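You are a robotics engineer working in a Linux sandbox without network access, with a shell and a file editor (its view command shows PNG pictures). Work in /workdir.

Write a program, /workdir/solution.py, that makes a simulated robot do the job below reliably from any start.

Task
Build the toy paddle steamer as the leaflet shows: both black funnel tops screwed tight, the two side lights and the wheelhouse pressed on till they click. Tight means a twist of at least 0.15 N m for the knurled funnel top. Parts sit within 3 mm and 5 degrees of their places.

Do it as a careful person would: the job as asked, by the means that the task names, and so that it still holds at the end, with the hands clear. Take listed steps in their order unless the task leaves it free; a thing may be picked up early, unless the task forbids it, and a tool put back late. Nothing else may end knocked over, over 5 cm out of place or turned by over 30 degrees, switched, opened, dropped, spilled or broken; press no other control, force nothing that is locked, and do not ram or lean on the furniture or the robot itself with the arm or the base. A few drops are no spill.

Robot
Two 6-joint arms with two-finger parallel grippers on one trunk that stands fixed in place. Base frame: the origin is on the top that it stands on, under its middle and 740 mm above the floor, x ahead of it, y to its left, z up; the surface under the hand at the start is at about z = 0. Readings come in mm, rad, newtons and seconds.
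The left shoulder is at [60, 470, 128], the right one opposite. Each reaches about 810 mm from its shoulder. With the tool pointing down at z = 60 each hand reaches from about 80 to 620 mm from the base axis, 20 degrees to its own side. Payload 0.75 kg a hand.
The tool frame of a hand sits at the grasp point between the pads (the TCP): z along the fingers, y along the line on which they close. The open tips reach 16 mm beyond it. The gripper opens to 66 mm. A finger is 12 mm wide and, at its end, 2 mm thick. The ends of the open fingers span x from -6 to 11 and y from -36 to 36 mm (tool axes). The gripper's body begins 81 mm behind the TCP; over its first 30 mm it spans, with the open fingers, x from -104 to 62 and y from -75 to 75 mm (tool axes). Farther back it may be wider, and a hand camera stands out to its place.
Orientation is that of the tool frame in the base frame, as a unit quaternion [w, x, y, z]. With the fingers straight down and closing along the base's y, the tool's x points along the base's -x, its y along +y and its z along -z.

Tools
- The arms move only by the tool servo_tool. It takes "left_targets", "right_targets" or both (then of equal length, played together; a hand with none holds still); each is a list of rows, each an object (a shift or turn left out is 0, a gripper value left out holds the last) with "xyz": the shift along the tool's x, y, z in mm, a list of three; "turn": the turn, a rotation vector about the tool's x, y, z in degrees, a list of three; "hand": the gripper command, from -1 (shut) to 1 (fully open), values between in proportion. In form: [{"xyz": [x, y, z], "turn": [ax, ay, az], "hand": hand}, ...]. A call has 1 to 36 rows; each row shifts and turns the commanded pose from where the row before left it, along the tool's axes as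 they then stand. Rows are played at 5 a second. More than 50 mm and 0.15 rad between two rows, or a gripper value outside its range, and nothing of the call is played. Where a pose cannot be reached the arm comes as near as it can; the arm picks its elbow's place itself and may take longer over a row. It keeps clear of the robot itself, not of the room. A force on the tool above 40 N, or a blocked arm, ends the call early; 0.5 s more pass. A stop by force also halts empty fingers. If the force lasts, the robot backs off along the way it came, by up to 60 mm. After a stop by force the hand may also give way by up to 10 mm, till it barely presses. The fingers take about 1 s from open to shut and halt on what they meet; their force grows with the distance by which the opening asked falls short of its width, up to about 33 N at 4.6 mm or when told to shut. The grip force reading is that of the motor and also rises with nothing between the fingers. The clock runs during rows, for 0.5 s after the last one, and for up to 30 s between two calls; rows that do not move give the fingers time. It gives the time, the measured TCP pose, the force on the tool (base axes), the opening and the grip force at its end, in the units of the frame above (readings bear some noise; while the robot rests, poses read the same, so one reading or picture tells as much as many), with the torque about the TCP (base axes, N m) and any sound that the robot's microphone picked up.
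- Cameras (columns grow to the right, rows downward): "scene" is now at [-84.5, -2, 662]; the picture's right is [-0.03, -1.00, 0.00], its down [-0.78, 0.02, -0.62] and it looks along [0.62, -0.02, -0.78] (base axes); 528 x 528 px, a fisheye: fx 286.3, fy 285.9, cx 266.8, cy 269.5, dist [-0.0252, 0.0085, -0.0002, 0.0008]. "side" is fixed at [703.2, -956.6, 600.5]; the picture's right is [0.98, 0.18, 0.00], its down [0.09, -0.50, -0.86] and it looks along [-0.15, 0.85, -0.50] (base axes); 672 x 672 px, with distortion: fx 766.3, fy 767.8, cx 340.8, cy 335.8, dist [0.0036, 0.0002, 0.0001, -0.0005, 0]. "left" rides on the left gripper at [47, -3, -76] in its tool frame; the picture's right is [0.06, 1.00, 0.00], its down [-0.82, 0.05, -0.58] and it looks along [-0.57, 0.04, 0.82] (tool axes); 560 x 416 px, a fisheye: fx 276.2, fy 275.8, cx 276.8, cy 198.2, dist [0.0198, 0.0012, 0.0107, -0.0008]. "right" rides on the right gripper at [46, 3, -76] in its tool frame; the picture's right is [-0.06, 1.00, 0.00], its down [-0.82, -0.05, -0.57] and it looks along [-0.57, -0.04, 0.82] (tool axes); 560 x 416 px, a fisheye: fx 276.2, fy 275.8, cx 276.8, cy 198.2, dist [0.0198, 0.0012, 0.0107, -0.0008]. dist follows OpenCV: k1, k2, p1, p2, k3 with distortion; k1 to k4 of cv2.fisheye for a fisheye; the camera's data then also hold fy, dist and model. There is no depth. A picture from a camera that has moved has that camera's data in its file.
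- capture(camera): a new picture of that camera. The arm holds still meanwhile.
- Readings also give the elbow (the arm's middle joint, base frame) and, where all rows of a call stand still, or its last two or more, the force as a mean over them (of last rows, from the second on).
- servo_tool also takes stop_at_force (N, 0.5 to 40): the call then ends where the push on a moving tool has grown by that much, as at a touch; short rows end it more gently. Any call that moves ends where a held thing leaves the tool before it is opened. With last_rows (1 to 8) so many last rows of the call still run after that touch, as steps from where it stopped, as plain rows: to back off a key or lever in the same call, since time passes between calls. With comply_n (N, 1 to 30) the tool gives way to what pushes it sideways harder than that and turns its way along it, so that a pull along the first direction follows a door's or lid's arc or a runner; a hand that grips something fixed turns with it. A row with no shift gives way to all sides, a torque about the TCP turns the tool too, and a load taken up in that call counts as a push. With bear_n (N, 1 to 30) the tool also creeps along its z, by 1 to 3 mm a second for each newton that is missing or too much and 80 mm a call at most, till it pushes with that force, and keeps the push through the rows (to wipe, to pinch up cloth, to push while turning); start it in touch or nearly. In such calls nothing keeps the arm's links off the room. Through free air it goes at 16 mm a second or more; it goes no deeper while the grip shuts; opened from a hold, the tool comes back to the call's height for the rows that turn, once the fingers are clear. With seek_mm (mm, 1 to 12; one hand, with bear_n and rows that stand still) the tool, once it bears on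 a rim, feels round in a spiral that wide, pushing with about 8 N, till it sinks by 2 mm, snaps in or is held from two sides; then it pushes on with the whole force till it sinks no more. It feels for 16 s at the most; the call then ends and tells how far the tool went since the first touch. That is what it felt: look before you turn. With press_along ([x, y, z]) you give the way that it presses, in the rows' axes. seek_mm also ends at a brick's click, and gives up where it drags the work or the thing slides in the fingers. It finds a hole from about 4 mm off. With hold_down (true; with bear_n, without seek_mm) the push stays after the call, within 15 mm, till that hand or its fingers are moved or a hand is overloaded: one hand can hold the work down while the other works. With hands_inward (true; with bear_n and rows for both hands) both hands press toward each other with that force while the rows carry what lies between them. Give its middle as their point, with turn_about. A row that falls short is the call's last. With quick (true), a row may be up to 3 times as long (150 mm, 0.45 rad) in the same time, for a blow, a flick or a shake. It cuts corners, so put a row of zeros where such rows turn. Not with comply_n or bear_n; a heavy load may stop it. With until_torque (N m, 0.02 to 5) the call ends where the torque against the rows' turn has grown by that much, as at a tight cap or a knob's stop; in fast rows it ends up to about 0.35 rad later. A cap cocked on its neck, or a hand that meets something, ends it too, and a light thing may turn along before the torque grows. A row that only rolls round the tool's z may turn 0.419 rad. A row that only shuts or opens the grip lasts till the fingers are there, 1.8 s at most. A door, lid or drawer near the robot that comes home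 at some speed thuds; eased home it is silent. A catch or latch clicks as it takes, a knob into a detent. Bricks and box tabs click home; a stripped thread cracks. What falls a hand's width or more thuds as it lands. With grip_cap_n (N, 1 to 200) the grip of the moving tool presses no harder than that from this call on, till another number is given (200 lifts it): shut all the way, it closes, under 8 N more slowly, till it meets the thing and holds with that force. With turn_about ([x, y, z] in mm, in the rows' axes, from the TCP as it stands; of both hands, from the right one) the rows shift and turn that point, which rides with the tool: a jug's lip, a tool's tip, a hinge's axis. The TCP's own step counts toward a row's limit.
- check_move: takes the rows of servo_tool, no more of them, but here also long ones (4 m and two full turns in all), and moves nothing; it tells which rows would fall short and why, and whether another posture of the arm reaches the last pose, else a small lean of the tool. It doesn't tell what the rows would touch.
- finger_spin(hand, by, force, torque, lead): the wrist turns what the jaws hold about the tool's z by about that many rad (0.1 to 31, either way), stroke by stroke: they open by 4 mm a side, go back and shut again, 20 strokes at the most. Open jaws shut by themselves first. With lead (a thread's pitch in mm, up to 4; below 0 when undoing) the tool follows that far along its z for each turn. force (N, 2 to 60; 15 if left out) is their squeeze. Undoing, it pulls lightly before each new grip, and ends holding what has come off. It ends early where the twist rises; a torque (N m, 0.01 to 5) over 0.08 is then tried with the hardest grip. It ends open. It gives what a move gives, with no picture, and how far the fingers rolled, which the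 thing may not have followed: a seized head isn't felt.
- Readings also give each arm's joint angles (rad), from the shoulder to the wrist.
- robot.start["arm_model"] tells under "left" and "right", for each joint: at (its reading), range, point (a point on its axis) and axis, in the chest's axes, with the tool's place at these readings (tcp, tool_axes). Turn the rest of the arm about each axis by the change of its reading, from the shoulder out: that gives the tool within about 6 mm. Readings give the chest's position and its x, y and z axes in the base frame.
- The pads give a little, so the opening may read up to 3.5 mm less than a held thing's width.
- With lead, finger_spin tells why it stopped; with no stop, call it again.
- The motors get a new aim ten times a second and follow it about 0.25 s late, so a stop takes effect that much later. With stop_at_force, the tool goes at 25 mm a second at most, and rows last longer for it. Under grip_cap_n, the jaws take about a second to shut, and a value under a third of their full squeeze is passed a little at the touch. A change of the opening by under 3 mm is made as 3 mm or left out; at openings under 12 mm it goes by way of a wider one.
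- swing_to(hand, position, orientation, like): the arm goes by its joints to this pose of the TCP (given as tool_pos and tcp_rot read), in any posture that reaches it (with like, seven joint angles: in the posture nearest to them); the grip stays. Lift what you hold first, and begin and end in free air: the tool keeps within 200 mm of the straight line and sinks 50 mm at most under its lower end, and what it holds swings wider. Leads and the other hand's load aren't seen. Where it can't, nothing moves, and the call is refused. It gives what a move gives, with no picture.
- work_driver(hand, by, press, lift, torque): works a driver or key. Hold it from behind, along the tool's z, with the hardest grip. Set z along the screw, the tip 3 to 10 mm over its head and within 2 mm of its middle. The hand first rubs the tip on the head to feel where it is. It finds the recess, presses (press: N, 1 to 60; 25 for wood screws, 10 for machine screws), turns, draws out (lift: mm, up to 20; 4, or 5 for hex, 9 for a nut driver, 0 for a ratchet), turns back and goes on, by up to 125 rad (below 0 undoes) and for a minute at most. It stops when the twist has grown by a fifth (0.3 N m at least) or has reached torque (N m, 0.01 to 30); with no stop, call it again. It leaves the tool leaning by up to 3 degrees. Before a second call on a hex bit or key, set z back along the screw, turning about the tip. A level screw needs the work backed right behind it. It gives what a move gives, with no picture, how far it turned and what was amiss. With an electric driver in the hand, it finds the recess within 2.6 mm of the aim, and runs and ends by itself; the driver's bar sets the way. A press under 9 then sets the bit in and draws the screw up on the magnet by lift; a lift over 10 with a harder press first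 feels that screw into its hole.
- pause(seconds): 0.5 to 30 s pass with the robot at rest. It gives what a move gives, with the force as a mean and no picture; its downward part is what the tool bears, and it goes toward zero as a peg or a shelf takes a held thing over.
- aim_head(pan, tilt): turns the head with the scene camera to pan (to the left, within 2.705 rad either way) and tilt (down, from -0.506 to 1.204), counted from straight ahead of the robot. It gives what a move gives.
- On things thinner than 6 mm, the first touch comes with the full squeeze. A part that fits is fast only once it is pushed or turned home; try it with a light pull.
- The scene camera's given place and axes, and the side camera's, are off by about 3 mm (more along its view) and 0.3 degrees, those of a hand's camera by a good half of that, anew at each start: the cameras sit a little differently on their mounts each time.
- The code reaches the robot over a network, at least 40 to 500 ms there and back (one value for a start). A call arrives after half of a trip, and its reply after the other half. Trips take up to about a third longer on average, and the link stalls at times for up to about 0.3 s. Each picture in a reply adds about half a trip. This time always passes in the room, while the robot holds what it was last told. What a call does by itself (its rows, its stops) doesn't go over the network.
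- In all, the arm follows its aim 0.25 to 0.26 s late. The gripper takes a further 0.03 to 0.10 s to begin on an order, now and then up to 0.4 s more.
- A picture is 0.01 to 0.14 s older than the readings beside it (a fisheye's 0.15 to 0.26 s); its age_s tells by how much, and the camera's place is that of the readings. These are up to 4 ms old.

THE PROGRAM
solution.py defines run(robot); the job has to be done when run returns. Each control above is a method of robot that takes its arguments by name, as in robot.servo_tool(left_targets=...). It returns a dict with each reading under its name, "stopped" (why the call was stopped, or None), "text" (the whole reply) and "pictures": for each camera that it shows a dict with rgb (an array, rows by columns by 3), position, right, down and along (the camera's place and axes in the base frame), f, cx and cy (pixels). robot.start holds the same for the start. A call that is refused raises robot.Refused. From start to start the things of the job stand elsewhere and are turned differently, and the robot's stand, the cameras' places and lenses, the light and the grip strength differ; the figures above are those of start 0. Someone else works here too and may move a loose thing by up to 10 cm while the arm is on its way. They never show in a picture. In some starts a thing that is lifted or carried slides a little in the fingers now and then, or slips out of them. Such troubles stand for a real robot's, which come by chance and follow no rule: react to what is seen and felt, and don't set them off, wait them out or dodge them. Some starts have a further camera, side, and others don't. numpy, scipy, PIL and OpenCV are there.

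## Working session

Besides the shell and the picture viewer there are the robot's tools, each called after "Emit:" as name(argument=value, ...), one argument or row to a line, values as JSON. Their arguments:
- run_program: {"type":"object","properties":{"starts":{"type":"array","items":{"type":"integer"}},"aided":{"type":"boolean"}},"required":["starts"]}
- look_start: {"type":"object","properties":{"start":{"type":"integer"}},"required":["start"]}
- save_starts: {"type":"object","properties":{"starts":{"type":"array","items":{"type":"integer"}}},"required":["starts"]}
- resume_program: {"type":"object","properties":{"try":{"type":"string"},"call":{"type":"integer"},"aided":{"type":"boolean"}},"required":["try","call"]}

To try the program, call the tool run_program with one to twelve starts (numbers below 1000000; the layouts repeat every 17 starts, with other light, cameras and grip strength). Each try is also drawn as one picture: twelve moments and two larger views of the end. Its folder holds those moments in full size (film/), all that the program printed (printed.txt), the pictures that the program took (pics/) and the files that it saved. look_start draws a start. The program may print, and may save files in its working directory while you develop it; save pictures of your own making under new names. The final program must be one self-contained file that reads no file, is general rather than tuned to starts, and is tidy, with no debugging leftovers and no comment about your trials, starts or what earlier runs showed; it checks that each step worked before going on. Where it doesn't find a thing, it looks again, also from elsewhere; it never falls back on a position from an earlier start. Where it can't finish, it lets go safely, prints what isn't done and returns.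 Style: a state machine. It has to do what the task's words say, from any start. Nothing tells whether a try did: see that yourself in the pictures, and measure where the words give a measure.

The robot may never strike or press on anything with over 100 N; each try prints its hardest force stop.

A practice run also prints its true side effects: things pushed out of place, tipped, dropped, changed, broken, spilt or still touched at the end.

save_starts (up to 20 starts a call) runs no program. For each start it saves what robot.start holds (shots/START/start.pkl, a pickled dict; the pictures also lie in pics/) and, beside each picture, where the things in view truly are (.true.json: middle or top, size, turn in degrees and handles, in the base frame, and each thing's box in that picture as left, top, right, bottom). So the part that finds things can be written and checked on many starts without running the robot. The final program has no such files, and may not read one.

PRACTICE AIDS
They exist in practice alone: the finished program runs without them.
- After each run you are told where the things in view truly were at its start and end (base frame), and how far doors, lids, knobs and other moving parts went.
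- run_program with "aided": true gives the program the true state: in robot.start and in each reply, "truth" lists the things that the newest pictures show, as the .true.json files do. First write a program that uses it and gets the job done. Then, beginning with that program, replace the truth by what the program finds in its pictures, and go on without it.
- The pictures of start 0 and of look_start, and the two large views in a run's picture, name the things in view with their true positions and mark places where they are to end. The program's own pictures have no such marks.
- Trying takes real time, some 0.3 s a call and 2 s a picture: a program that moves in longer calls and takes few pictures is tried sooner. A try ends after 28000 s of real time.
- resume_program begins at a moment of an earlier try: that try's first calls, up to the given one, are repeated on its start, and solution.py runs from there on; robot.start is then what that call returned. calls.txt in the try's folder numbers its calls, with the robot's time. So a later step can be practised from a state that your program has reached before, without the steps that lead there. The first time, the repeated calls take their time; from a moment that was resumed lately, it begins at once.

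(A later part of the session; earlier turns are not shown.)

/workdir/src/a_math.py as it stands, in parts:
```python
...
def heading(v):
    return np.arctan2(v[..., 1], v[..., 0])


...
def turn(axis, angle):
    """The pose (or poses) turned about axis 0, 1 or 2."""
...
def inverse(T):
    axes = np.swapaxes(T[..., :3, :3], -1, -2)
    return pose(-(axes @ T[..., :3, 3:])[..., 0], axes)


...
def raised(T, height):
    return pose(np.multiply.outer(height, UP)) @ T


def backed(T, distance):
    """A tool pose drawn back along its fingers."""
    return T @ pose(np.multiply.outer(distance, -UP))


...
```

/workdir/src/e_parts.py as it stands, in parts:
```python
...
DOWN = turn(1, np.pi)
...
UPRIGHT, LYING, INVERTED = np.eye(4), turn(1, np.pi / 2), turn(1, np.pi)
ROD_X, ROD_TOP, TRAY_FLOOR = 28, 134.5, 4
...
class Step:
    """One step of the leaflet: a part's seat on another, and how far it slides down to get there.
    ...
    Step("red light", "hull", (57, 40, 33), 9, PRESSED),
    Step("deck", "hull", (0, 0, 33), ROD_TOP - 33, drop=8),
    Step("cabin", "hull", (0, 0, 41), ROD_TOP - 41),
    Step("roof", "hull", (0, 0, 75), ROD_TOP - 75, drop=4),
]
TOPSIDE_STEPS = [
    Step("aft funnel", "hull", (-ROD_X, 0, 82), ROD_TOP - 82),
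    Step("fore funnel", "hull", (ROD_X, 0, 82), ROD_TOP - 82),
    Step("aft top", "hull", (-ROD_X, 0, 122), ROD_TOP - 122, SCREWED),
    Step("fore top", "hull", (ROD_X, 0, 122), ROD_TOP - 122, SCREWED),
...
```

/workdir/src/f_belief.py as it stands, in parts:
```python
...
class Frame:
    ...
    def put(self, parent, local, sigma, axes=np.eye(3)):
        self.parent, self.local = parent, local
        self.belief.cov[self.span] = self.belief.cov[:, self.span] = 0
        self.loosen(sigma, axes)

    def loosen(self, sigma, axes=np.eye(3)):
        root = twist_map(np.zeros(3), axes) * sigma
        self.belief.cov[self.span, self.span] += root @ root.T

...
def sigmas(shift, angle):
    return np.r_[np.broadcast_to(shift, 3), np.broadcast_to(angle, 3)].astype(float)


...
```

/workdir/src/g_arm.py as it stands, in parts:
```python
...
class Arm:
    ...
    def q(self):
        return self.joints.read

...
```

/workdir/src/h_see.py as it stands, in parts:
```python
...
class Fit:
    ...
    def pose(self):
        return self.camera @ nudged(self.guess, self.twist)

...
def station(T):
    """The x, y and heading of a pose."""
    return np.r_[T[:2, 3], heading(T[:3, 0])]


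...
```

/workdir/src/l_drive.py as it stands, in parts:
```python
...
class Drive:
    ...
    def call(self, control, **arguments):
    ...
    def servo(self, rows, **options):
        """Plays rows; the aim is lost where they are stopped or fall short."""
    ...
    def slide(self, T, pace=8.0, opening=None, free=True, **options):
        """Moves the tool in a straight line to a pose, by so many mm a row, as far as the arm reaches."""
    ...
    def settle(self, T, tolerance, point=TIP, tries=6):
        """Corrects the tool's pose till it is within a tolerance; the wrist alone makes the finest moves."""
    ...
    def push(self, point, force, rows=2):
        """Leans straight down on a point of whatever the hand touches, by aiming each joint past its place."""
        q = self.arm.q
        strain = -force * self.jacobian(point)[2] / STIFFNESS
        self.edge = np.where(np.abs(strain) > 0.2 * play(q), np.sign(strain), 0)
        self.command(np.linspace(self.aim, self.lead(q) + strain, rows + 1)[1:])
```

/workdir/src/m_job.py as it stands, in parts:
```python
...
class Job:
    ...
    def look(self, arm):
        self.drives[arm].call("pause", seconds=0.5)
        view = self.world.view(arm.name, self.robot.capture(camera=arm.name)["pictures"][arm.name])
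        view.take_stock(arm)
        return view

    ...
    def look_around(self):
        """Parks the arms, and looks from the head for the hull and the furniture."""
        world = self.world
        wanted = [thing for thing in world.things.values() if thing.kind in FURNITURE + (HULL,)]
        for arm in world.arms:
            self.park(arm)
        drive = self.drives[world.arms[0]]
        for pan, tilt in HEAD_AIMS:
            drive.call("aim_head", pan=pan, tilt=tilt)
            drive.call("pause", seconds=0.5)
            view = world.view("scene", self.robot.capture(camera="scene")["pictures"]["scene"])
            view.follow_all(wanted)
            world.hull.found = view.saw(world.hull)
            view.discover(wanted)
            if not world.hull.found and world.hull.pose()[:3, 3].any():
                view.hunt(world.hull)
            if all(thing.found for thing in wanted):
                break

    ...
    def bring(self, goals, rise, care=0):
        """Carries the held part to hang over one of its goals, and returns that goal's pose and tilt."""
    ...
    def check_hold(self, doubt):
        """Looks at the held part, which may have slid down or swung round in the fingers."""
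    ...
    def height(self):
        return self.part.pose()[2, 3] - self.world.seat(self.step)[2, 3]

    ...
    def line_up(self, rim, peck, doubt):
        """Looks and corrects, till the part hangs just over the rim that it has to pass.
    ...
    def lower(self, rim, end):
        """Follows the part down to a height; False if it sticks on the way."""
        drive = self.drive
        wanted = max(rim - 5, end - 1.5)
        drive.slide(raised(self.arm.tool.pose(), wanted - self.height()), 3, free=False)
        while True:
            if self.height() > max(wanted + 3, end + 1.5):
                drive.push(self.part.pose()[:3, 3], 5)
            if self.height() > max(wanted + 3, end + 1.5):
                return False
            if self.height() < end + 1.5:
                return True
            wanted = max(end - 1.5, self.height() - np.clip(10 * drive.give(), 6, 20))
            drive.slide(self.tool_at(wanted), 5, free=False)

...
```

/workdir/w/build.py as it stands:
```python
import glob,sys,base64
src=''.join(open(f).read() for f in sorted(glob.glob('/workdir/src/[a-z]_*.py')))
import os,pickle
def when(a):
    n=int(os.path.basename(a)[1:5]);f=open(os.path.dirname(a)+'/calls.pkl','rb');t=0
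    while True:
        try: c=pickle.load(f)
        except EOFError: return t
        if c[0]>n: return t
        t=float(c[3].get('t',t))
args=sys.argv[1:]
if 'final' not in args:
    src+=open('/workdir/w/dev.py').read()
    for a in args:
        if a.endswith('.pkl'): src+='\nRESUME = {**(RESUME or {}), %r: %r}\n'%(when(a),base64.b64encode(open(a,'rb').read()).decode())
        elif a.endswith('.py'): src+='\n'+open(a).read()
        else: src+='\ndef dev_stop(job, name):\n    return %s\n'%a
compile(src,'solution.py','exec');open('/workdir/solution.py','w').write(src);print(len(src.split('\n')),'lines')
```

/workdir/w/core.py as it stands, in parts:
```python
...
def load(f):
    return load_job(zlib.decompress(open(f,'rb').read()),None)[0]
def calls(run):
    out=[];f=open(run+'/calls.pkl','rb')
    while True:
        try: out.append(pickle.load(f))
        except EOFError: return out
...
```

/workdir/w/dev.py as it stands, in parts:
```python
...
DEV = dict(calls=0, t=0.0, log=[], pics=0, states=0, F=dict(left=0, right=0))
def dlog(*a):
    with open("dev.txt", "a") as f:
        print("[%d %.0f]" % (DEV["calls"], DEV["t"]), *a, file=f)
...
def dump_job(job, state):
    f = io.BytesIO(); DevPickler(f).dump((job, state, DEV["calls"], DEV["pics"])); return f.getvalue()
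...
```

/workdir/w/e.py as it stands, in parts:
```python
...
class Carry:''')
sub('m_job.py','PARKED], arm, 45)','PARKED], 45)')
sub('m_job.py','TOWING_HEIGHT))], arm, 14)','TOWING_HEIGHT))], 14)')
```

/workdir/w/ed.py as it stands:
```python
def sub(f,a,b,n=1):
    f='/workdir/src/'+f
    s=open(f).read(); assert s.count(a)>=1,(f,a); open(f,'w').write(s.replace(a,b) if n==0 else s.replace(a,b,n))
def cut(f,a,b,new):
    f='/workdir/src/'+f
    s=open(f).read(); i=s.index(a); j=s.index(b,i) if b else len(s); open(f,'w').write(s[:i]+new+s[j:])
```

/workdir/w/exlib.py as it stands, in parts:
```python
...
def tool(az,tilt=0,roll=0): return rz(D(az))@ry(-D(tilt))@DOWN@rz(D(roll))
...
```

```bash
cd /workdir/w; python - <<'E'
from ed import *
sub('e_parts.py','''    Step("deck", "hull", (0, 0, 33), ROD_TOP - 33, drop=8),
    Step("cabin", "hull", (0, 0, 41), ROD_TOP - 41),
    Step("roof", "hull", (0, 0, 75), ROD_TOP - 75, drop=4),
''','''    Step("deck", "hull", (0, 0, 33.6), ROD_TOP - 33.6, drop=8),
    Step("cabin", "hull", (0, 0, 41.7), ROD_TOP - 41.7),
    Step("roof", "hull", (0, 0, 76.2), ROD_TOP - 76.2, drop=4),
''')
sub('e_parts.py','0, 82), ROD_TOP - 82)','0, 83.5), ROD_TOP - 83.5)',0)
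sub('e_parts.py','0, 122), ROD_TOP - 122,','0, 123.5), ROD_TOP - 123.5,',0)
sub('m_job.py','''        drive = self.drive
        wanted = max(rim - 5, end - 1.5)
''','''        drive = self.drive
        home = end + np.clip((self.step.slide - end) / 3, 1.5, 3)
        wanted = max(rim - 5, end - 1.5)
''')
sub('m_job.py','''            if self.height() > max(wanted + 3, end + 1.5):
                drive.push(self.part.pose()[:3, 3], 5)
            if self.height() > max(wanted + 3, end + 1.5):
                return False
            if self.height() < end + 1.5:
                return True
''','''            if self.height() > max(wanted + 3, end + 1.5):
                drive.push(self.part.pose()[:3, 3], 5)
            if self.height() > max(wanted + 3, home):
                return False
            if self.height() < home:
                return True
''')
E
cat > x3.py <<'E'
def dev_run(job, state):
    arm, drive, step, part, world = job.arm, job.drive, job.step, job.part, job.world
    def keep(name):
        open("s%04d_%s.pkl" % (DEV["calls"], name), "wb").write(zlib.compress(dump_job(job, name), 1))
    def rep(tag, r=None):
        dlog(tag, "h %.2f" % job.height(), (part.pose() - world.seat(step))[:2, 3], "toolz %.2f" % arm.tool.pose()[2, 3], "q6 %.3f lag %.4f" % (arm.q[5], drive.aim[5] - arm.q[5]), "w", arm.width, DEV["F"][arm.name], r and r[arm.name + "_torque"])
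    seat = world.seat(step)
    goal, _ = job.bring([(seat, UPRIGHT, 0)], step.slide + 14, step.care)
    job.drop = 0
    job.fit = inverse(seat) @ goal
    job.line_up(step.slide, (0, 0), 1)
    rep("lined"); keep("lined")
    drive.slide(raised(arm.tool.pose(), step.slide - 5 - job.height()), 3, free=False); rep("lowered")
    drive.push(part.pose()[:3, 3], 5); rep("pushed")
    job.check_hold(0.3); rep("seen"); keep("touched")
    def roll(a):
        drive.aim = drive.aim + np.r_[0, 0, 0, 0, 0, a]
        n = 1 + int(abs(a) / 0.3)
        r = drive.call("servo_tool", **{arm.name + "_targets": [{"turn": [0, 0, float(np.degrees(a / n))]}] * n})
        rep("roll %.1f" % a, r)
    for a in (-1, -1, 1, 1, 1, 1):
        roll(a)
        drive.push(part.pose()[:3, 3], 5); rep("pushed")
    job.check_hold(0.3); rep("seen"); keep("started")
    drive.push(part.pose()[:3, 3], 1); rep("eased")
    for k in range(10):
        r = drive.call("finger_spin", hand=arm.name, by=6.28, lead=1.5, torque=0.25)
        dlog(r["text"][:420].replace("\n", "|"), r.get("heard"))
        if part.parent is not world.hull:
            part.put(world.hull, inverse(world.hull.pose()) @ part.pose(), sigmas((0.5, 0.5, 1), 0.01)); arm.held = None
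        part.loosen(sigmas((0, 0, 2), 0)); world.hull.loosen(sigmas((1, 1, 0), (0, 0, 0.02)))
        job.look(arm); rep("spun", r); dlog("hull", station(world.hull.pose()) * (1, 1, 57.3)); keep("spun")
        if job.height() < 0.7 and k > 0 and last < 0.7: break
        last = job.height()
E
python build.py ../runs/016_start10/s0591_insert.pkl x3.py
```

```text
2518 lines
```

Emit:
resume_program(
  try="016_start10",
  call=591,
)

```text
start 10: the program ran to its end; ended at 884 s after 21 calls; force stops 0; side effects: none; picture: runs/017_start10/film.png
truly, at the start (base frame, mm): steamer hull middle [526.0, -34.0, 68.0], turned 108.0 degrees; toy boiler middle [531.0, -280.0, 25.0], turned 90.0 degrees; paddle wheel middle [626.0, -282.0, 27.0], turned 90.0 degrees; steamer deck middle [368.0, -380.0, 26.0], turned -46.0 degrees; steamer cabin middle [625.0, -414.0, 21.0], turned 90.0 degrees; cabin roof middle [530.0, -403.0, 21.0], turned 90.0 degrees; steamer funnel middle [378.0, 168.0, 20.0], turned -16.0 degrees; steamer funnel middle [446.0, 315.0, 24.0], turned -40.0 degrees; life ring middle [610.0, 223.0, 9.0], turned 134.0 degrees; flag mast middle [458.0, 357.0, 54.0], turned 90.0 degrees; toy captain middle [547.0, 175.0, 19.0], turned -40.0 degrees; toy sailor middle [504.0, 336.0, 23.0], turned -6.0 degrees; knurled funnel top middle [519.0, 233.0, 12.0], turned 90.0 degrees; knurled funnel top middle [469.0, 250.0, 12.0], turned 62.0 degrees; red side light middle [544.0, 351.0, 12.0], turned 126.0 degrees; green side light middle [519.0, 279.0, 12.0], turned 114.0 degrees
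truly, at the end (base frame, mm): steamer hull middle [361.0, 134.0, 68.0], turned 131.0 degrees; toy boiler middle [370.0, 122.0, 41.0], turned -161.0 degrees; paddle wheel middle [454.0, 26.0, 29.0], turned 130.0 degrees; steamer deck middle [345.0, 151.0, 48.0], turned 131.0 degrees; steamer cabin middle [356.0, 138.0, 59.0], turned 131.0 degrees; cabin roof middle [356.0, 139.0, 85.0], turned 131.0 degrees; steamer funnel middle [389.0, 102.0, 104.0], turned 152.0 degrees; steamer funnel middle [352.0, 144.0, 104.0], turned -114.0 degrees; life ring middle [610.0, 223.0, 9.0], turned 134.0 degrees; flag mast middle [458.0, 357.0, 54.0], turned 90.0 degrees; toy captain middle [547.0, 175.0, 19.0], turned -40.0 degrees; toy sailor middle [504.0, 336.0, 23.0], turned -6.0 degrees; knurled funnel top middle [389.0, 102.0, 137.0], turned 83.0 degrees; knurled funnel top middle [469.0, 250.0, 12.0], turned 62.0 degrees; red side light middle [303.0, 140.0, 46.0], turned 60.0 degrees; green side light middle [364.0, 192.0, 46.0], turned 94.0 degrees
Traceback (most recent call last):
  File "solution.py", line 2471, in run
    dev_run(job, getattr(job, name))
    ~~~~~~~^^^^^^^^^^^^^^^^^^^^^^^^^
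  File "solution.py", line 2507, in dev_run
    job.check_hold(0.3); rep("seen"); keep("started")
    ~~~~~~~~~~~~~~^^^^^
  File "solution.py", line 2154, in check_hold
    raise Setback("the part has left the fingers")
<run_path>.Setback: the part has left the fingers
```

```bash
cd /workdir; cut -c1-200 runs/017_start10/dev.txt | head -50; ls runs/017_start10
```

```text
[592 861]     travel l 14 at [377.  87. 163.] q [-87  51 106  -2 158   0] off [ 1.1 -1.  -2.6] bias [ -1   7 -19   3   9   2]
[594 862]   look v106 left hull:0.70 afttop:0.72 forefun:0.77 aftfunn:0.72 foretop:0.94 wheelho:0.82 captain:0.78 liferin:0.86 greenli:0.45! smalltr:0.63 bigtray:0.75
[595 864]     slide l by [-1.7  1.5 -8.7] off [ 0.7 -0.4  1.2] ang 5 F [  9.8 -11.3   2.4]
[596 864]     settled 0.5 in 1 off [-0.   0.2  1.4] ang 5
[596 864] lined h 14.88 [-0.   0.2] toolz 154.89 q6 -0.003 lag 0.0034 w 27.3 [ 10.2 -10.1   2.1] None
[597 866]     slide l by [-0.  -0.  -8.9] off [0.1 0.4 2.2] ang 2 F [  9.5 -11.    1.7] touch
[597 866] lowered h 8.18 [0.1 0.5] toolz 148.19 q6 -0.002 lag 0.0007 w 27.3 [  9.5 -11.    1.7] None
[598 867]     push 5 moved [-0.5  0.6 -3.3] F [ 1.8 -1.9  5.4]
[598 867] pushed h 4.88 [-0.5  1.2] toolz 144.89 q6 -0.004 lag 0.0060 w 27.3 [ 1.8 -1.9  5.4] None
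[600 868]   look v107 left hull:0.72 roof:0.65 afttop:0.81 paddlew:0.83 forefun:0.76 aftfunn:0.63 foretop:0.94 wheelho:0.78 captain:0.79 greenli:0.61 liferin:0.83 smalltr:0.61 bigtray:0.76
[600 868] seen h 5.12 [0.5 0.1] toolz 145.11 q6 -0.002 lag 0.0042 w 27.3 [-0.3  0.9  4.4] None
[601 870] roll -1.0 h 5.03 [-1.5  1.2] toolz 145.02 q6 -0.981 lag -0.0169 w 26.5 [ 3.3 -2.7  8. ] [0.1, 0.28, -0.57]
[602 871]     push 5 moved [-0.   0.  -0.1] F [ 0.8 -0.2  6.8]
[602 871] pushed h 4.93 [-1.5  1.2] toolz 144.92 q6 -0.985 lag 0.0078 w 26.5 [ 0.8 -0.2  6.8] None
[603 873]    !! servo_tool stopped in row 4 (left hand): the held thing left the tool; the commanded pose is now the measured one []
[603 873] roll -1.0 h 1.52 [-6.9 -2.5] toolz 141.52 q6 -1.910 lag -0.0675 w 0.0 [ 1.2 -0.4 -0.4] [-0.08, -0.01, 0.04]
[604 874]     push 5 moved [-3.3 -1.9 -0.1] F [-2.1  3.7 -0.4]
[604 874] pushed h 1.42 [-10.2  -4.4] toolz 141.42 q6 -1.838 lag -0.0679 w 0.0 [-2.1  3.7 -0.4] None
[605 875] roll 1.0 h 1.13 [-9.  -6.3] toolz 141.13 q6 -0.841 lag -0.0649 w 0.0 [ 1.  -0.9  1.2] [0.02, 0.04, 0.07]
[606 876]     push 5 moved [-2.6 -2.5 -0.9] F [ 4.  -4.1  2.9]
[606 876] pushed h 0.22 [-11.7  -8.9] toolz 140.21 q6 -0.766 lag -0.0711 w 0.0 [ 4.  -4.1  2.9] None
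[607 878] roll 1.0 h -1.66 [-13.2  -8.1] toolz 138.33 q6 0.224 lag -0.0619 w 0.0 [ 0.4  1.6 -0.2] [0.05, 0.06, 0.08]
[608 879]     push 5 moved [-2.5 -2.1  0.1] F [-1.1  1.3  0.4]
[608 879] pushed h -1.55 [-15.8 -10.3] toolz 138.44 q6 0.291 lag -0.0630 w 0.0 [-1.1  1.3  0.4] None
[609 880] roll 1.0 h -5.05 [-17.6  -8.9] toolz 134.93 q6 1.291 lag -0.0628 w 0.0 [-0.8  1.9 -1. ] [-0.07, 0.0, 0.12]
[610 881]     push 5 moved [-2.9 -1.9 -1.7] F [ 3.5 -4.3  1.6]
[610 881] pushed h -6.74 [-20.5 -10.7] toolz 133.24 q6 1.363 lag -0.0678 w 0.0 [ 3.5 -4.3  1.6] None
[611 883] roll 1.0 h -6.83 [-21.1  -9.4] toolz 133.14 q6 2.358 lag -0.0631 w 0.0 [-2.5  2.2  0.1] [-0.05, 0.06, 0.09]
[612 884]     push 5 moved [-2.2 -2.  -0.3] F [ 3.2 -3.1  2.2]
[612 884] pushed h -7.12 [-23.3 -11.3] toolz 132.85 q6 2.425 lag -0.0628 w 0.0 [ 3.2 -3.1  2.2] None
[612 884] Traceback (most recent call last):
  File "solution.py", line 2471, in run
    dev_run(job, getattr(job, name))
    ~~~~~~~^^^^^^^^^^^^^^^^^^^^^^^^^
  File "solution.py", line 2507, in dev_run
    job.check_hold(0.3); rep("seen"); keep("started")
    ~~~~~~~~~~~~~~^^^^^
  File "solution.py", line 2154, in check_hold
    raise Setback("the part has left the fingers")
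<run_path>.Setback: the part has left the fingers

calls.pkl
calls.txt
dev.txt
film
film.png
pics
printed.txt
s0596_lined.pkl
s0600_touched.pkl
solution.py
v106.jpg
v107.jpg
w106.pkl
w107.pkl
```

```bash
cd /workdir/w; python - <<'E'
s=open('x3.py').read()
s=s.replace('''    for a in (-1, -1, 1, 1, 1, 1):
        roll(a)
        drive.push(part.pose()[:3, 3], 5); rep("pushed")
''','''    for a in (0.2, 0.3, 0.5, 0.5, 0.5):
        roll(a)
        if arm.width < 26 or abs(drive.aim[5] - arm.q[5]) > 0.025: break
''')
s=s.replace('''        dlog(r["text"][:420].replace("\\n", "|"), r.get("heard"))''','''        dlog(r["text"][-500:].replace("\\n", "|"), r.get("heard"), [k for k in r if "left" not in k and "right" not in k])''')
open('x3.py','w').write(s)
E
python build.py ../runs/016_start10/s0591_insert.pkl x3.py
```

```text
2518 lines
```

Emit:
resume_program(
  try="016_start10",
  call=591,
)

```text
start 10: the program ran to its end; ended at 1465 s after 49 calls; force stops 0; side effects: ps funnel is still touched; ps top is still touched; picture: runs/018_start10/film.png
truly, at the start (base frame, mm): steamer hull middle [526.0, -34.0, 68.0], turned 108.0 degrees; toy boiler middle [531.0, -280.0, 25.0], turned 90.0 degrees; paddle wheel middle [626.0, -282.0, 27.0], turned 90.0 degrees; steamer deck middle [368.0, -380.0, 26.0], turned -46.0 degrees; steamer cabin middle [625.0, -414.0, 21.0], turned 90.0 degrees; cabin roof middle [530.0, -403.0, 21.0], turned 90.0 degrees; steamer funnel middle [378.0, 168.0, 20.0], turned -16.0 degrees; steamer funnel middle [446.0, 315.0, 24.0], turned -40.0 degrees; life ring middle [610.0, 223.0, 9.0], turned 134.0 degrees; flag mast middle [458.0, 357.0, 54.0], turned 90.0 degrees; toy captain middle [547.0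, 175.0, 19.0], turned -40.0 degrees; toy sailor middle [504.0, 336.0, 23.0], turned -6.0 degrees; knurled funnel top middle [519.0, 233.0, 12.0], turned 90.0 degrees; knurled funnel top middle [469.0, 250.0, 12.0], turned 62.0 degrees; red side light middle [544.0, 351.0, 12.0], turned 126.0 degrees; green side light middle [519.0, 279.0, 12.0], turned 114.0 degrees
truly, at the end (base frame, mm): steamer hull middle [357.0, 120.0, 68.0], turned 94.0 degrees; paddle wheel middle [367.0, -23.0, 29.0], turned 94.0 degrees; steamer deck middle [355.0, 143.0, 48.0], turned 94.0 degrees; steamer cabin middle [356.0, 126.0, 59.0], turned 94.0 degrees; cabin roof middle [357.0, 126.0, 85.0], turned 93.0 degrees; steamer funnel middle [361.0, 78.0, 104.0], turned 65.0 degrees; steamer funnel middle [355.0, 133.0, 104.0], turned -151.0 degrees; life ring middle [610.0, 223.0, 9.0], turned 134.0 degrees; flag mast middle [458.0, 357.0, 54.0], turned 90.0 degrees; toy captain middle [547.0, 175.0, 19.0], turned -40.0 degrees; toy sailor middle [504.0, 336.0, 23.0], turned -6.0 degrees; knurled funnel top middle [360.0, 77.0, 136.0], turned 137.0 degrees; knurled funnel top middle [469.0, 250.0, 12.0], turned 62.0 degrees; green side light middle [394.0, 165.0, 46.0], turned 58.0 degrees; round wheelhouse middle [576.0, 289.0, 20.0], turned -52.0 degrees; paddle steamer leaflet middle [195.0, 25.0, 133.0], turned 89.0 degrees
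```

```bash
cd /workdir; cut -c1-260 runs/018_start10/dev.txt | sed -n 9,200p | grep -v "look v" | cut -c1-240 | head -70; python - <<'E'
import pickle
f=open('runs/018_start10/calls.pkl','rb')
n=0
while True:
    try: c=pickle.load(f)
    except EOFError: break
    if c[1]=='finger_spin':
        n+=1
        if n in(1,2,10): print(c[0],c[3]['text'][:900]); print()
E
```

```text
[599 868] lowered h 10.08 [ 1.2 -0.1] toolz 150.12 q6 -0.004 lag 0.0110 w 27.3 [ 9.  -8.7  4.5] None
[600 868]     push 5 moved [-1.2  0.7 -5.2] F [ 2.4 -2.1  6.2]
[600 868] pushed h 4.86 [-0.1  0.7] toolz 144.92 q6 -0.001 lag 0.0064 w 27.3 [ 2.4 -2.1  6.2] None
[602 870] seen h 4.98 [ 0.6 -0.2] toolz 145.01 q6 -0.002 lag 0.0068 w 27.3 [ 0.8 -1.9  6.3] None
[603 871] roll 0.2 h 4.73 [-0.2  0.5] toolz 144.76 q6 0.191 lag 0.0142 w 27.3 [-2.   2.5  3.5] [0.06, 0.04, 0.12]
[604 872] roll 0.3 h 4.70 [-0.5  0.5] toolz 144.73 q6 0.489 lag 0.0159 w 27.3 [-2.8  2.4  2.6] [0.07, 0.15, 0.14]
[605 873] roll 0.5 h 4.65 [-0.9  0.7] toolz 144.68 q6 0.989 lag 0.0160 w 27.3 [-3.   3.9  2.2] [0.08, 0.11, 0.12]
[606 874] roll 0.5 h 4.48 [-1.1  0.9] toolz 144.51 q6 1.489 lag 0.0156 w 27.2 [ 0.3 -0.2  4.7] [0.18, 0.18, 0.12]
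[607 875] roll 0.5 h 4.68 [-1.2  1.5] toolz 144.71 q6 1.987 lag 0.0181 w 27.2 [-1.9  2.2  4.2] [0.22, 0.12, 0.14]
[609 876] seen h 4.27 [-0.6 -0.2] toolz 144.35 q6 1.989 lag 0.0164 w 27.2 [-2.   2.2  3.3] None
[610 878]     push 1 moved [0.7 1.9 0.1] F [-0.5  2.  -0.6]
[610 878] eased h 4.35 [0.  1.8] toolz 144.43 q6 1.992 lag 0.0054 w 27.2 [-0.5  2.  -0.6] None
[611 948]    !! finger_spin None t: 948.2|left_tool_pos: [375.2, 85.1, 135.8]|left_tcp_rot: [0.011, 0.922, -0.387, 0.001]|left_ft_force: [-0.1, 2.3, 1.9]|left_mean force: [-1.23, 2.19, 0.65]|left_torque: [0.05, 0.01, 0.04]|left_width: 66.0|
[611 948]  362.1]|right_tool_pos: [358.5, -469.6, 237.2]|right_tcp_rot: [0.005, 0.004, 1.0, 0.001]|right_ft_force: [-1.0, 0.0, -0.3]|right_mean force: [-0.01, 0.06, 0.09]|right_torque: [0.0, 0.03, -0.02]|right_width: 64.9|right_finger_force
[613 949] spun h 2.59 [-1.2 -0.2] toolz 134.91 q6 3.057 lag -1.0592 w 66.0 [-0.6  0.9  0.8] [0.05, 0.01, 0.04]
[613 949] hull [369.6 112.5 100.9]
[614 1022]    !! finger_spin None t: 1022.4|left_tool_pos: [372.0, 82.8, 129.8]|left_tcp_rot: [-0.001, 0.919, -0.394, 0.001]|left_ft_force: [-1.4, 2.2, 1.1]|left_mean force: [-0.6, 1.64, 1.69]|left_torque: [-0.06, -0.04, 0.02]|left_width: 6
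[614 1022] 1.1]|right_tool_pos: [358.5, -469.6, 237.2]|right_tcp_rot: [0.005, 0.004, 1.0, 0.001]|right_ft_force: [-0.3, -0.3, -0.6]|right_mean force: [0.07, 0.21, -0.08]|right_torque: [-0.01, 0.02, -0.06]|right_width: 64.9|right_finger_forc
[616 1024] spun h 3.46 [-0.8  0.1] toolz 128.61 q6 3.056 lag -1.0583 w 65.7 [-1.4  3.   1.1] [-0.06, -0.04, 0.02]
[616 1024] hull [367.7 109.7  99.8]
[617 1086]    !! finger_spin None t: 1086.0|left_tool_pos: [370.7, 81.3, 121.1]|left_tcp_rot: [-0.001, 0.918, -0.397, 0.002]|left_ft_force: [1.3, -0.5, 0.9]|left_mean force: [0.85, -0.66, 1.51]|left_torque: [-0.03, -0.05, 0.11]|left_width: 
[617 1086] , 360.0]|right_tool_pos: [358.5, -469.6, 237.2]|right_tcp_rot: [0.005, 0.004, 1.0, 0.001]|right_ft_force: [-0.2, 0.2, 0.4]|right_mean force: [0.02, -0.25, -0.07]|right_torque: [0.01, 0.0, 0.03]|right_width: 64.9|right_finger_forc
[619 1087] spun h 3.37 [-0.7  0.1] toolz 120.03 q6 3.059 lag -1.0615 w 65.8 [ 3.2 -3.6  2. ] [-0.03, -0.05, 0.11]
[619 1087] hull [365.8 108.7  98.4]
[620 1160]    !! finger_spin None t: 1159.7|left_tool_pos: [367.9, 78.6, 113.6]|left_tcp_rot: [-0.014, 0.915, -0.404, -0.005]|left_ft_force: [1.1, -0.6, 1.8]|left_mean force: [1.28, -1.04, 1.2]|left_torque: [-0.02, -0.05, -0.01]|left_width:
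[620 1160] 355.2]|right_tool_pos: [358.5, -469.6, 237.2]|right_tcp_rot: [0.005, 0.004, 1.0, 0.001]|right_ft_force: [0.0, -0.4, 0.3]|right_mean force: [-0.28, 0.05, -0.14]|right_torque: [0.01, 0.03, -0.02]|right_width: 64.9|right_finger_forc
[622 1161] spun h 3.53 [-0.6  0.1] toolz 112.72 q6 3.056 lag -1.0587 w 65.7 [ 0.4 -0.6  1. ] [-0.02, -0.05, -0.01]
[622 1161] hull [363.1 106.3  97. ]
[623 1187]    !! finger_spin the arm has no room for the strokes t: 1187.1|left_tool_pos: [366.7, 80.0, 112.7]|left_tcp_rot: [-0.025, 0.912, -0.408, -0.005]|left_ft_force: [0.2, 1.7, 0.1]|left_torque: [-0.16, 0.06, -0.01]|left_width: 23.5|l
[623 1187] 9]|right_tool_pos: [358.5, -469.6, 237.2]|right_tcp_rot: [0.005, 0.004, 1.0, 0.001]|right_ft_force: [0.5, 0.6, 0.5]|right_torque: [-0.02, 0.01, 0.0]|right_width: 64.9|right_finger_force: 0.0|right_joint angles: [0.0, -0.208, 0.0,
[625 1188] spun h 3.34 [-0.5  0. ] toolz 112.33 q6 3.057 lag -1.0597 w 23.1 [-0.6  2.3  0.5] [-0.16, 0.06, -0.01]
[625 1188] hull [362.1 106.9  96.8]
[626 1254]    !! finger_spin None t: 1254.0|left_tool_pos: [367.4, 79.1, 107.3]|left_tcp_rot: [-0.025, 0.991, 0.134, 0.012]|left_ft_force: [1.8, -1.4, 2.2]|left_mean force: [0.01, 0.41, 1.36]|left_torque: [0.1, 0.09, 0.05]|left_width: 65.9|
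[626 1254] , 353.0]|right_tool_pos: [358.5, -469.6, 237.2]|right_tcp_rot: [0.005, 0.004, 1.0, 0.001]|right_ft_force: [0.3, 0.6, 0.3]|right_mean force: [-0.03, 0.22, 0.15]|right_torque: [0.03, 0.02, -0.01]|right_width: 64.9|right_finger_forc
[628 1255] spun h 4.15 [-0.3 -0.3] toolz 106.54 q6 1.942 lag 0.0557 w 65.9 [ 2.1 -1.3  2.1] [0.1, 0.09, 0.05]
[628 1255] hull [360.5 105.6  96.1]
[629 1330]    !! finger_spin None t: 1330.5|left_tool_pos: [364.5, 77.1, 105.1]|left_tcp_rot: [-0.034, 0.91, -0.413, -0.012]|left_ft_force: [1.8, -1.9, 2.6]|left_mean force: [-0.07, 0.2, 1.29]|left_torque: [0.1, 0.03, 0.1]|left_width: 65.5|
[629 1330] 49.0]|right_tool_pos: [358.5, -469.6, 237.2]|right_tcp_rot: [0.005, 0.004, 1.0, 0.001]|right_ft_force: [0.4, 0.2, 0.7]|right_mean force: [-0.15, -0.21, -0.04]|right_torque: [-0.04, -0.02, -0.01]|right_width: 64.9|right_finger_for
[631 1332] spun h 3.98 [-0.2 -0.3] toolz 104.48 q6 3.054 lag -1.0567 w 65.5 [ 1.7 -1.6  1.8] [0.1, 0.03, 0.1]
[631 1332] hull [358.5 105.8  96. ]
[632 1366]    !! finger_spin the arm has no room for the strokes t: 1366.0|left_tool_pos: [363.0, 75.4, 105.1]|left_tcp_rot: [-0.032, 0.909, -0.415, -0.015]|left_ft_force: [4.3, -4.5, 2.0]|left_torque: [-0.16, 0.34, 0.02]|left_width: 22.8|l
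[632 1366] ]|right_tool_pos: [358.5, -469.6, 237.2]|right_tcp_rot: [0.005, 0.004, 1.0, 0.001]|right_ft_force: [0.0, 0.2, 0.3]|right_torque: [-0.01, 0.01, 0.02]|right_width: 64.9|right_finger_force: 0.1|right_joint angles: [0.0, -0.208, 0.0,
[634 1367] spun h 3.34 [-0.2 -0.3] toolz 104.77 q6 3.059 lag -1.0615 w 22.4 [ 3.4 -2.9  2.1] [-0.16, 0.34, 0.02]
[634 1367] hull [357.1 103.6  94.8]
[635 1437]    !! finger_spin None t: 1437.2|left_tool_pos: [361.4, 73.6, 103.6]|left_tcp_rot: [-0.036, 0.907, -0.419, -0.014]|left_ft_force: [1.9, -2.9, 1.9]|left_mean force: [1.82, -2.23, 2.22]|left_torque: [0.11, 0.02, 0.05]|left_width: 6
[635 1437] 7.9]|right_tool_pos: [358.5, -469.6, 237.2]|right_tcp_rot: [0.005, 0.004, 1.0, 0.001]|right_ft_force: [-0.2, 0.6, 0.1]|right_mean force: [-0.19, -0.04, 0.03]|right_torque: [-0.02, -0.01, -0.02]|right_width: 64.9|right_finger_forc
[637 1438] spun h 3.32 [-0.2 -0.3] toolz 102.79 q6 3.057 lag -1.0599 w 66.0 [ 0.9 -1.3  1.7] [0.11, 0.02, 0.05]
[637 1438] hull [355.3 102.9  94.1]
[638 1464]    !! finger_spin the arm has no room for the strokes t: 1464.1|left_tool_pos: [362.2, 74.0, 101.3]|left_tcp_rot: [-0.032, 0.909, -0.416, -0.014]|left_ft_force: [3.4, -3.6, 1.1]|left_torque: [-0.21, 0.27, 0.07]|left_width: 22.8|l
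[638 1464] ]|right_tool_pos: [358.5, -469.6, 237.2]|right_tcp_rot: [0.005, 0.004, 1.0, 0.001]|right_ft_force: [0.8, 0.3, -1.0]|right_torque: [-0.01, 0.0, 0.04]|right_width: 64.9|right_finger_force: 0.1|right_joint angles: [0.0, -0.208, 0.0,
[640 1465] spun h 3.44 [-0.2 -0.3] toolz 100.67 q6 3.056 lag -1.0584 w 22.4 [ 3.4 -2.4  0.1] [-0.21, 0.27, 0.07]
[640 1465] hull [356.3 102.5  94.2]
611 t: 948.2
left_tool_pos: [375.2, 85.1, 135.8]
left_tcp_rot: [0.011, 0.922, -0.387, 0.001]
left_ft_force: [-0.1, 2.3, 1.9]
left_mean force: [-1.23, 2.19, 0.65]
left_torque: [0.05, 0.01, 0.04]
left_width: 66.0
left_finger_force: 0.0
left_joint angles: [0.878, 0.501, 0.0, 1.159, 0.017, 1.47, -3.06]
left_elbow: [186.1, 319.0, 362.1]
right_tool_pos: [358.5, -469.6, 237.2]
right_tcp_rot: [0.005, 0.004, 1.0, 0.001]
right_ft_force: [-1.0, 0.0, -0.3]
right_mean force: [-0.01, 0.06, 0.09]
right_torque: [0.0, 0.03, -0.02]
right_width: 64.9
right_finger_force: 0.2
right_joint angles: [0.0, -0.208, 0.0, 1.768, 0.0, 1.573, 0.007]
right_elbow: [57.0, -470.0, 434.2]
chest position: [-0.2, -0.0, 128.0]
chest axes: [[1.0, 0.0, 0.0], [0.0, 1.0, 0.0], [0.0, 0.0, 1.0]]
head pan, tilt: [-0.002, 0.852]
fingers rolled: 1.553
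strokes: 4

614 t: 1022.4
left_tool_pos: [372.0, 82.8, 129.8]
left_tcp_rot: [-0.001, 0.919, -0.394, 0.001]
left_ft_force: [-1.4, 2.2, 1.1]
left_mean force: [-0.6, 1.64, 1.69]
left_torque: [-0.06, -0.04, 0.02]
left_width: 65.7
left_finger_force: 0.0
left_joint angles: [0.894, 0.51, 0.0, 1.166, -0.002, 1.463, -3.06]
left_elbow: [183.9, 315.8, 361.1]
right_tool_pos: [358.5, -469.6, 237.2]
right_tcp_rot: [0.005, 0.004, 1.0, 0.001]
right_ft_force: [-0.3, -0.3, -0.6]
right_mean force: [0.07, 0.21, -0.08]
right_torque: [-0.01, 0.02, -0.06]
right_width: 64.9
right_finger_force: 0.1
right_joint angles: [0.0, -0.208, 0.0, 1.768, 0.0, 1.573, 0.007]
right_elbow: [57.0, -470.0, 434.2]
chest position: [-0.2, -0.0, 128.0]
chest axes: [[1.0, 0.0, 0.0], [0.0, 1.0, 0.0], [0.0, 0.0, 1.0]]
head pan, tilt: [-0.002, 0.852]
fingers rolled: 0.663
strokes: 3

638 t: 1464.1
left_tool_pos: [362.2, 74.0, 101.3]
left_tcp_rot: [-0.032, 0.909, -0.416, -0.014]
left_ft_force: [3.4, -3.6, 1.1]
left_torque: [-0.21, 0.27, 0.07]
left_width: 22.8
left_finger_force: 15.8
left_joint angles: [0.935, 0.572, 0.0, 1.155, -0.044, 1.468, -3.058]
left_elbow: [186.0, 298.9, 347.9]
right_tool_pos: [358.5, -469.6, 237.2]
right_tcp_rot: [0.005, 0.004, 1.0, 0.001]
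right_ft_force: [0.8, 0.3, -1.0]
right_torque: [-0.01, 0.0, 0.04]
right_width: 64.9
right_finger_force: 0.1
right_joint angles: [0.0, -0.208, 0.0, 1.768, 0.0, 1.573, 0.007]
right_elbow: [57.0, -470.0, 434.2]
chest position: [-0.2, -0.0, 128.0]
chest axes: [[1.0, 0.0, 0.0], [0.0, 1.0, 0.0], [0.0, 0.0, 1.0]]
head pan, tilt: [-0.002, 0.852]
fingers rolled: 0.052
strokes: 3
stopped: the arm has no room for the strokes
```

```bash
cd /workdir/w; cat > x3.py <<'E'
def dev_run(job, state):
    arm, drive, step, part, world = job.arm, job.drive, job.step, job.part, job.world
    def keep(name):
        open("s%04d_%s.pkl" % (DEV["calls"], name), "wb").write(zlib.compress(dump_job(job, name), 1))
    def rep(tag, r=None):
        dlog(tag, "h %.2f" % job.height(), (part.pose() - world.seat(step))[:2, 3], "toolz %.2f" % arm.tool.pose()[2, 3], "q6 %.3f lag %.4f" % (arm.q[5], drive.aim[5] - arm.q[5]), "w", arm.width, DEV["F"][arm.name], r and (r[arm.name + "_torque"][2], r[arm.name + "_finger_force"], r.get("heard")))
    seat = world.seat(step)
    goal, _ = job.bring([(seat, UPRIGHT, 0)], step.slide + 14, step.care)
    job.drop = 0
    job.fit = inverse(seat) @ goal
    job.line_up(step.slide, (0, 0), 1)
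    drive.slide(raised(arm.tool.pose(), step.slide - 5 - job.height()), 3, free=False); rep("lowered")
    drive.push(part.pose()[:3, 3], 5); rep("pushed")
    def roll(a, pace=0.3, **k):
        drive.aim = drive.aim + np.r_[0, 0, 0, 0, 0, a]
        n = 1 + int(abs(a) / pace)
        r = drive.call("servo_tool", **{arm.name + "_targets": [{"turn": [0, 0, float(np.degrees(a / n))]}] * n}, **k)
        rep("roll %.2f" % a, r)
        if r["stopped"]: raise Exception("stopped")
        return r[arm.name + "_torque"][2]
    def regrip(q6, cap):
        drive.push(part.pose()[:3, 3], 0)
        part.put(world.hull, inverse(world.hull.pose()) @ pose(np.r_[world.seat(step)[:2, 3], part.pose()[2, 3]]), sigmas((0.3, 0.3, 1), 0.003)); arm.held = None
        world.hull.loosen(sigmas((1.5, 1.5, 0), (0, 0, 0.02)))
        drive.servo([{"hand": 2 * 38 / 66 - 1}], grip_cap_n=200)
        roll(q6 - arm.q[5], 0.4)
        job.look(arm); rep("open"); dlog("hull", station(world.hull.pose()) * (1, 1, 57.3))
        now = arm.tool.pose()
        target = pose(part.pose()[:3, 3] + (0, 0, 19)) @ turn(2, heading(-now[:3, 0])) @ DOWN
        drive.settle(target, 0.6, np.array([0, 0, 11.0]), 4)
        drive.servo([{"hand": -1}], grip_cap_n=cap)
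        part.put(arm.tool, inverse(arm.tool.pose()) @ part.pose(), sigmas(0.5, 0.01)); arm.held = part
        drive.push(part.pose()[:3, 3], 3); rep("gripped")
    roll(1.3); roll(1.3)
    high = 0
    for k in range(7):
        regrip(-2.6, 10)
        for n in range(4):
            high += roll(1.3) > 0.2
        if high >= 3: break
    regrip(0, 200); keep("seated")
    drive.push(part.pose()[:3, 3], 10)
    for a in [0.01] * 4 + [0.02] * 4 + [0.05] * 4 + [0.1] * 3:
        roll(a)
    regrip(0, 200)
    drive.servo([{"hand": 1}]); arm.held = None
    drive.slide(backed(arm.tool.pose(), 40))
E
python build.py ../runs/016_start10/s0591_insert.pkl x3.py
```

```text
2531 lines
```

Emit:
resume_program(
  try="016_start10",
  call=591,
)

```text
start 10: the program ran to its end; ended at 949 s after 70 calls; force stops 0; side effects: ps top is still touched; picture: runs/019_start10/film.png
truly, at the start (base frame, mm): steamer hull middle [526.0, -34.0, 68.0], turned 108.0 degrees; toy boiler middle [531.0, -280.0, 25.0], turned 90.0 degrees; paddle wheel middle [626.0, -282.0, 27.0], turned 90.0 degrees; steamer deck middle [368.0, -380.0, 26.0], turned -46.0 degrees; steamer cabin middle [625.0, -414.0, 21.0], turned 90.0 degrees; cabin roof middle [530.0, -403.0, 21.0], turned 90.0 degrees; steamer funnel middle [378.0, 168.0, 20.0], turned -16.0 degrees; steamer funnel middle [446.0, 315.0, 24.0], turned -40.0 degrees; life ring middle [610.0, 223.0, 9.0], turned 134.0 degrees; flag mast middle [458.0, 357.0, 54.0], turned 90.0 degrees; toy captain middle [547.0, 175.0, 19.0], turned -40.0 degrees; toy sailor middle [504.0, 336.0, 23.0], turned -6.0 degrees; knurled funnel top middle [519.0, 233.0, 12.0], turned 90.0 degrees; knurled funnel top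 middle [469.0, 250.0, 12.0], turned 62.0 degrees; red side light middle [544.0, 351.0, 12.0], turned 126.0 degrees; green side light middle [519.0, 279.0, 12.0], turned 114.0 degrees
truly, at the end (base frame, mm): steamer hull middle [390.0, 128.0, 68.0], turned 90.0 degrees; paddle wheel middle [390.0, -14.0, 29.0], turned 90.0 degrees; steamer deck middle [390.0, 152.0, 48.0], turned 90.0 degrees; steamer cabin middle [389.0, 134.0, 59.0], turned 90.0 degrees; cabin roof middle [390.0, 134.0, 85.0], turned 89.0 degrees; steamer funnel middle [390.0, 85.0, 104.0], turned 111.0 degrees; steamer funnel middle [389.0, 142.0, 104.0], turned -156.0 degrees; life ring middle [626.0, 233.0, 9.0], turned 138.0 degrees; flag mast middle [466.0, 357.0, 54.0], turned 94.0 degrees; toy captain middle [547.0, 175.0, 19.0], turned -40.0 degrees; toy sailor middle [513.0, 339.0, 23.0], turned -2.0 degrees; knurled funnel top middle [390.0, 85.0, 131.0], turned 52.0 degrees; knurled funnel top middle [484.0, 251.0, 12.0], turned 65.0 degrees; red side light middle [349.0, 170.0, 46.0], turned 20.0 degrees; green side light middle [429.0, 171.0, 46.0], turned 54.0 degrees; round wheelhouse middle [588.0, 297.0, 20.0], turned -48.0 degrees
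Traceback (most recent call last):
  File "solution.py", line 2471, in run
    dev_run(job, getattr(job, name))
    ~~~~~~~^^^^^^^^^^^^^^^^^^^^^^^^^
  File "solution.py", line 2522, in dev_run
    high += roll(1.3) > 0.2
            ~~~~^^^^^
  File "solution.py", line 2502, in roll
    if r["stopped"]: raise Exception("stopped")
                     ^^^^^^^^^^^^^^^^^^^^^^^^^^
Exception: stopped
```

```bash
cd /workdir; cut -c1-200 runs/019_start10/dev.txt | grep -v "look v\|   slide\|   push" | sed -n 2,70p
```

```text
[600 868]     settled 0.5 in 5 off [-0.5 -0.3  1. ] ang 6
[601 869] lowered h 10.65 [-0.4 -0.8] toolz 150.68 q6 -0.000 lag -0.0013 w 27.3 [  8.  -10.1   4. ] None
[602 870] pushed h 10.25 [-0.6 -0.4] toolz 150.28 q6 -0.004 lag 0.0062 w 27.3 [ 1.5 -1.5  6.3] None
[603 872] roll 1.30 h 4.67 [-1.8  0.4] toolz 144.71 q6 1.286 lag 0.0156 w 27.3 [ 1.3 -1.4  3.9] (0.12, 32.7, None)
[604 873] roll 1.30 h 4.36 [-2.4  1.3] toolz 144.41 q6 2.584 lag 0.0175 w 27.2 [ 0.1 -0.6  3.3] (0.13, 33.0, None)
[607 879] roll -5.18 h 4.36 [-0.  0.] toolz 144.90 q6 -2.590 lag -0.0070 w 38.2 [ 4.6 -6.   1.2] (-0.03, 0.2, None)
[609 880] open h 4.79 [0.  0.1] toolz 144.80 q6 -2.597 lag 0.0004 w 38.2 [ 6.3 -6.6  1.3] None
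[609 880] hull [369.2 114.4 101.3]
[613 883]     settled 0.6 in 4 off [-0.4  0.9  0.9] ang 9
[615 886] gripped h 4.69 [0.  0.2] toolz 149.35 q6 -2.608 lag 0.0058 w 27.7 [-0.2  0.4  4.4] None
[616 888] roll 1.30 h 4.27 [-1.1  0.4] toolz 148.94 q6 -1.317 lag 0.0148 w 27.8 [-2.   2.3  3.8] (0.13, 8.5, None)
[617 889] roll 1.30 h 3.68 [-1.1  1.2] toolz 148.35 q6 -0.019 lag 0.0161 w 27.7 [-4.7  5.   2.3] (0.14, 9.5, None)
[618 891] roll 1.30 h 3.48 [-0.1  1.4] toolz 148.15 q6 1.275 lag 0.0227 w 27.7 [-3.4  3.5  0.9] (0.11, 9.5, None)
[619 892] roll 1.30 h 2.69 [-0.8  1.6] toolz 147.36 q6 2.577 lag 0.0201 w 27.7 [-1.7  1.9  2.3] (0.15, 8.7, None)
[622 898] roll -5.18 h 2.69 [0. 0.] toolz 148.06 q6 -2.593 lag -0.0020 w 37.7 [ 1.4 -2.4 -0.7] (-0.08, 0.1, None)
[624 899] open h 3.18 [0.  0.1] toolz 148.07 q6 -2.598 lag 0.0030 w 37.7 [ 0.3  0.2 -0.5] None
[624 899] hull [367.5 114.9 100.8]
[625 900]     settled 0.6 in 1 off [ 0.3 -0.4  1.6] ang 5
[627 903] gripped h 3.08 [0.1 0.2] toolz 147.09 q6 -2.595 lag 0.0036 w 27.8 [ 4.1 -4.9  9.9] None
[628 904] roll 1.30 h 2.89 [-1.4  1.3] toolz 146.90 q6 -1.307 lag 0.0161 w 27.7 [ 2.6 -4.   8.2] (0.11, 8.7, None)
[629 906] roll 1.30 h 2.49 [-0.7  2.5] toolz 146.50 q6 -0.008 lag 0.0172 w 27.7 [-4.2  3.8  3.1] (0.1, 9.2, None)
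[630 908] roll 1.30 h 1.99 [0.6 2.2] toolz 146.00 q6 1.290 lag 0.0193 w 27.7 [ 0.3 -0.2  5.5] (0.11, 9.0, None)
[631 909] roll 1.30 h 1.50 [0.2 1. ] toolz 145.51 q6 2.591 lag 0.0181 w 27.7 [-4.   3.4  1.7] (0.11, 9.6, None)
[634 915] roll -5.19 h 1.50 [0. 0.] toolz 145.81 q6 -2.590 lag -0.0095 w 37.7 [ 2.  -2.5  1.2] (-0.07, 0.1, None)
[636 916] open h 1.56 [0.1 0. ] toolz 145.97 q6 -2.599 lag 0.0003 w 37.7 [ 2.5 -2.2 -0.2] None
[636 916] hull [366.3 115.9 100.5]
[640 920]     settled 0.6 in 4 off [ 0.1 -0.9  3. ] ang 16
[642 922] gripped h 1.46 [ 0.3 -0.1] toolz 148.16 q6 -2.606 lag 0.0081 w 27.8 [ 5.9 -6.6 10.3] None
[643 924] roll 1.30 h 0.71 [-2.3 -0.2] toolz 147.42 q6 -1.316 lag 0.0179 w 27.8 [ 1.9 -3.8  9.2] (0.13, 9.0, None)
[644 925] roll 1.30 h 0.11 [-2.7  1.4] toolz 146.82 q6 -0.013 lag 0.0145 w 27.8 [-4.   5.2  3.7] (0.15, 8.8, None)
[645 927] roll 1.30 h -0.09 [-1.   2.7] toolz 146.63 q6 1.282 lag 0.0196 w 27.8 [0.1 0.8 4.9] (0.14, 8.9, None)
[646 929] roll 1.30 h -0.42 [-0.7  1.5] toolz 146.30 q6 2.588 lag 0.0138 w 27.8 [ 4.  -4.9  6.3] (0.15, 9.1, None)
[649 934] roll -5.19 h -0.42 [0. 0.] toolz 145.79 q6 -2.584 lag -0.0127 w 37.8 [ 1.7 -1.4 -1.8] (-0.13, 0.1, None)
[651 935] open h -0.17 [0.1 0.1] toolz 145.78 q6 -2.592 lag -0.0044 w 37.8 [ 1.  -1.9 -1.4] None
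[651 935] hull [363.8 116.3  99.4]
[655 939]     settled 0.6 in 4 off [-0.9 -0.6 -2.7] ang 8
[657 942] gripped h -0.26 [0.1 0. ] toolz 139.30 q6 -2.593 lag 0.0053 w 28.1 [-0.3 -0.3  7.5] None
[658 943] roll 1.30 h -1.18 [-1.7 -0.3] toolz 138.36 q6 -1.303 lag 0.0156 w 28.3 [0.1 0.7 4.4] (0.24, 9.8, None)
[659 945] roll 1.30 h -3.05 [-6.   1.9] toolz 136.47 q6 -0.001 lag 0.0139 w 28.3 [-3.5  3.9  2.7] (0.23, 10.1, None)
[660 947] roll 1.30 h -5.37 [-6.5  1.2] toolz 134.17 q6 1.298 lag 0.0151 w 27.9 [ 2.1 -6.5  5.4] (0.23, 8.2, None)
[661 949]    !! servo_tool stopped in row 5 (left hand): the held thing left the tool; the commanded pose is now the measured one []
[661 949] roll 1.30 h -5.57 [-4.4  2.6] toolz 133.99 q6 2.540 lag 0.0733 w 0.0 [-1.8  2.2 -0.5] (-0.06, 8.4, None)
[661 949] Traceback (most recent call last):
  File "solution.py", line 2471, in run
    dev_run(job, getattr(job, name))
    ~~~~~~~^^^^^^^^^^^^^^^^^^^^^^^^^
  File "solution.py", line 2522, in dev_run
    high += roll(1.3) > 0.2
            ~~~~^^^^^
  File "solution.py", line 2502, in roll
    if r["stopped"]: raise Exception("stopped")
                     ^^^^^^^^^^^^^^^^^^^^^^^^^^
Exception: stopped
```

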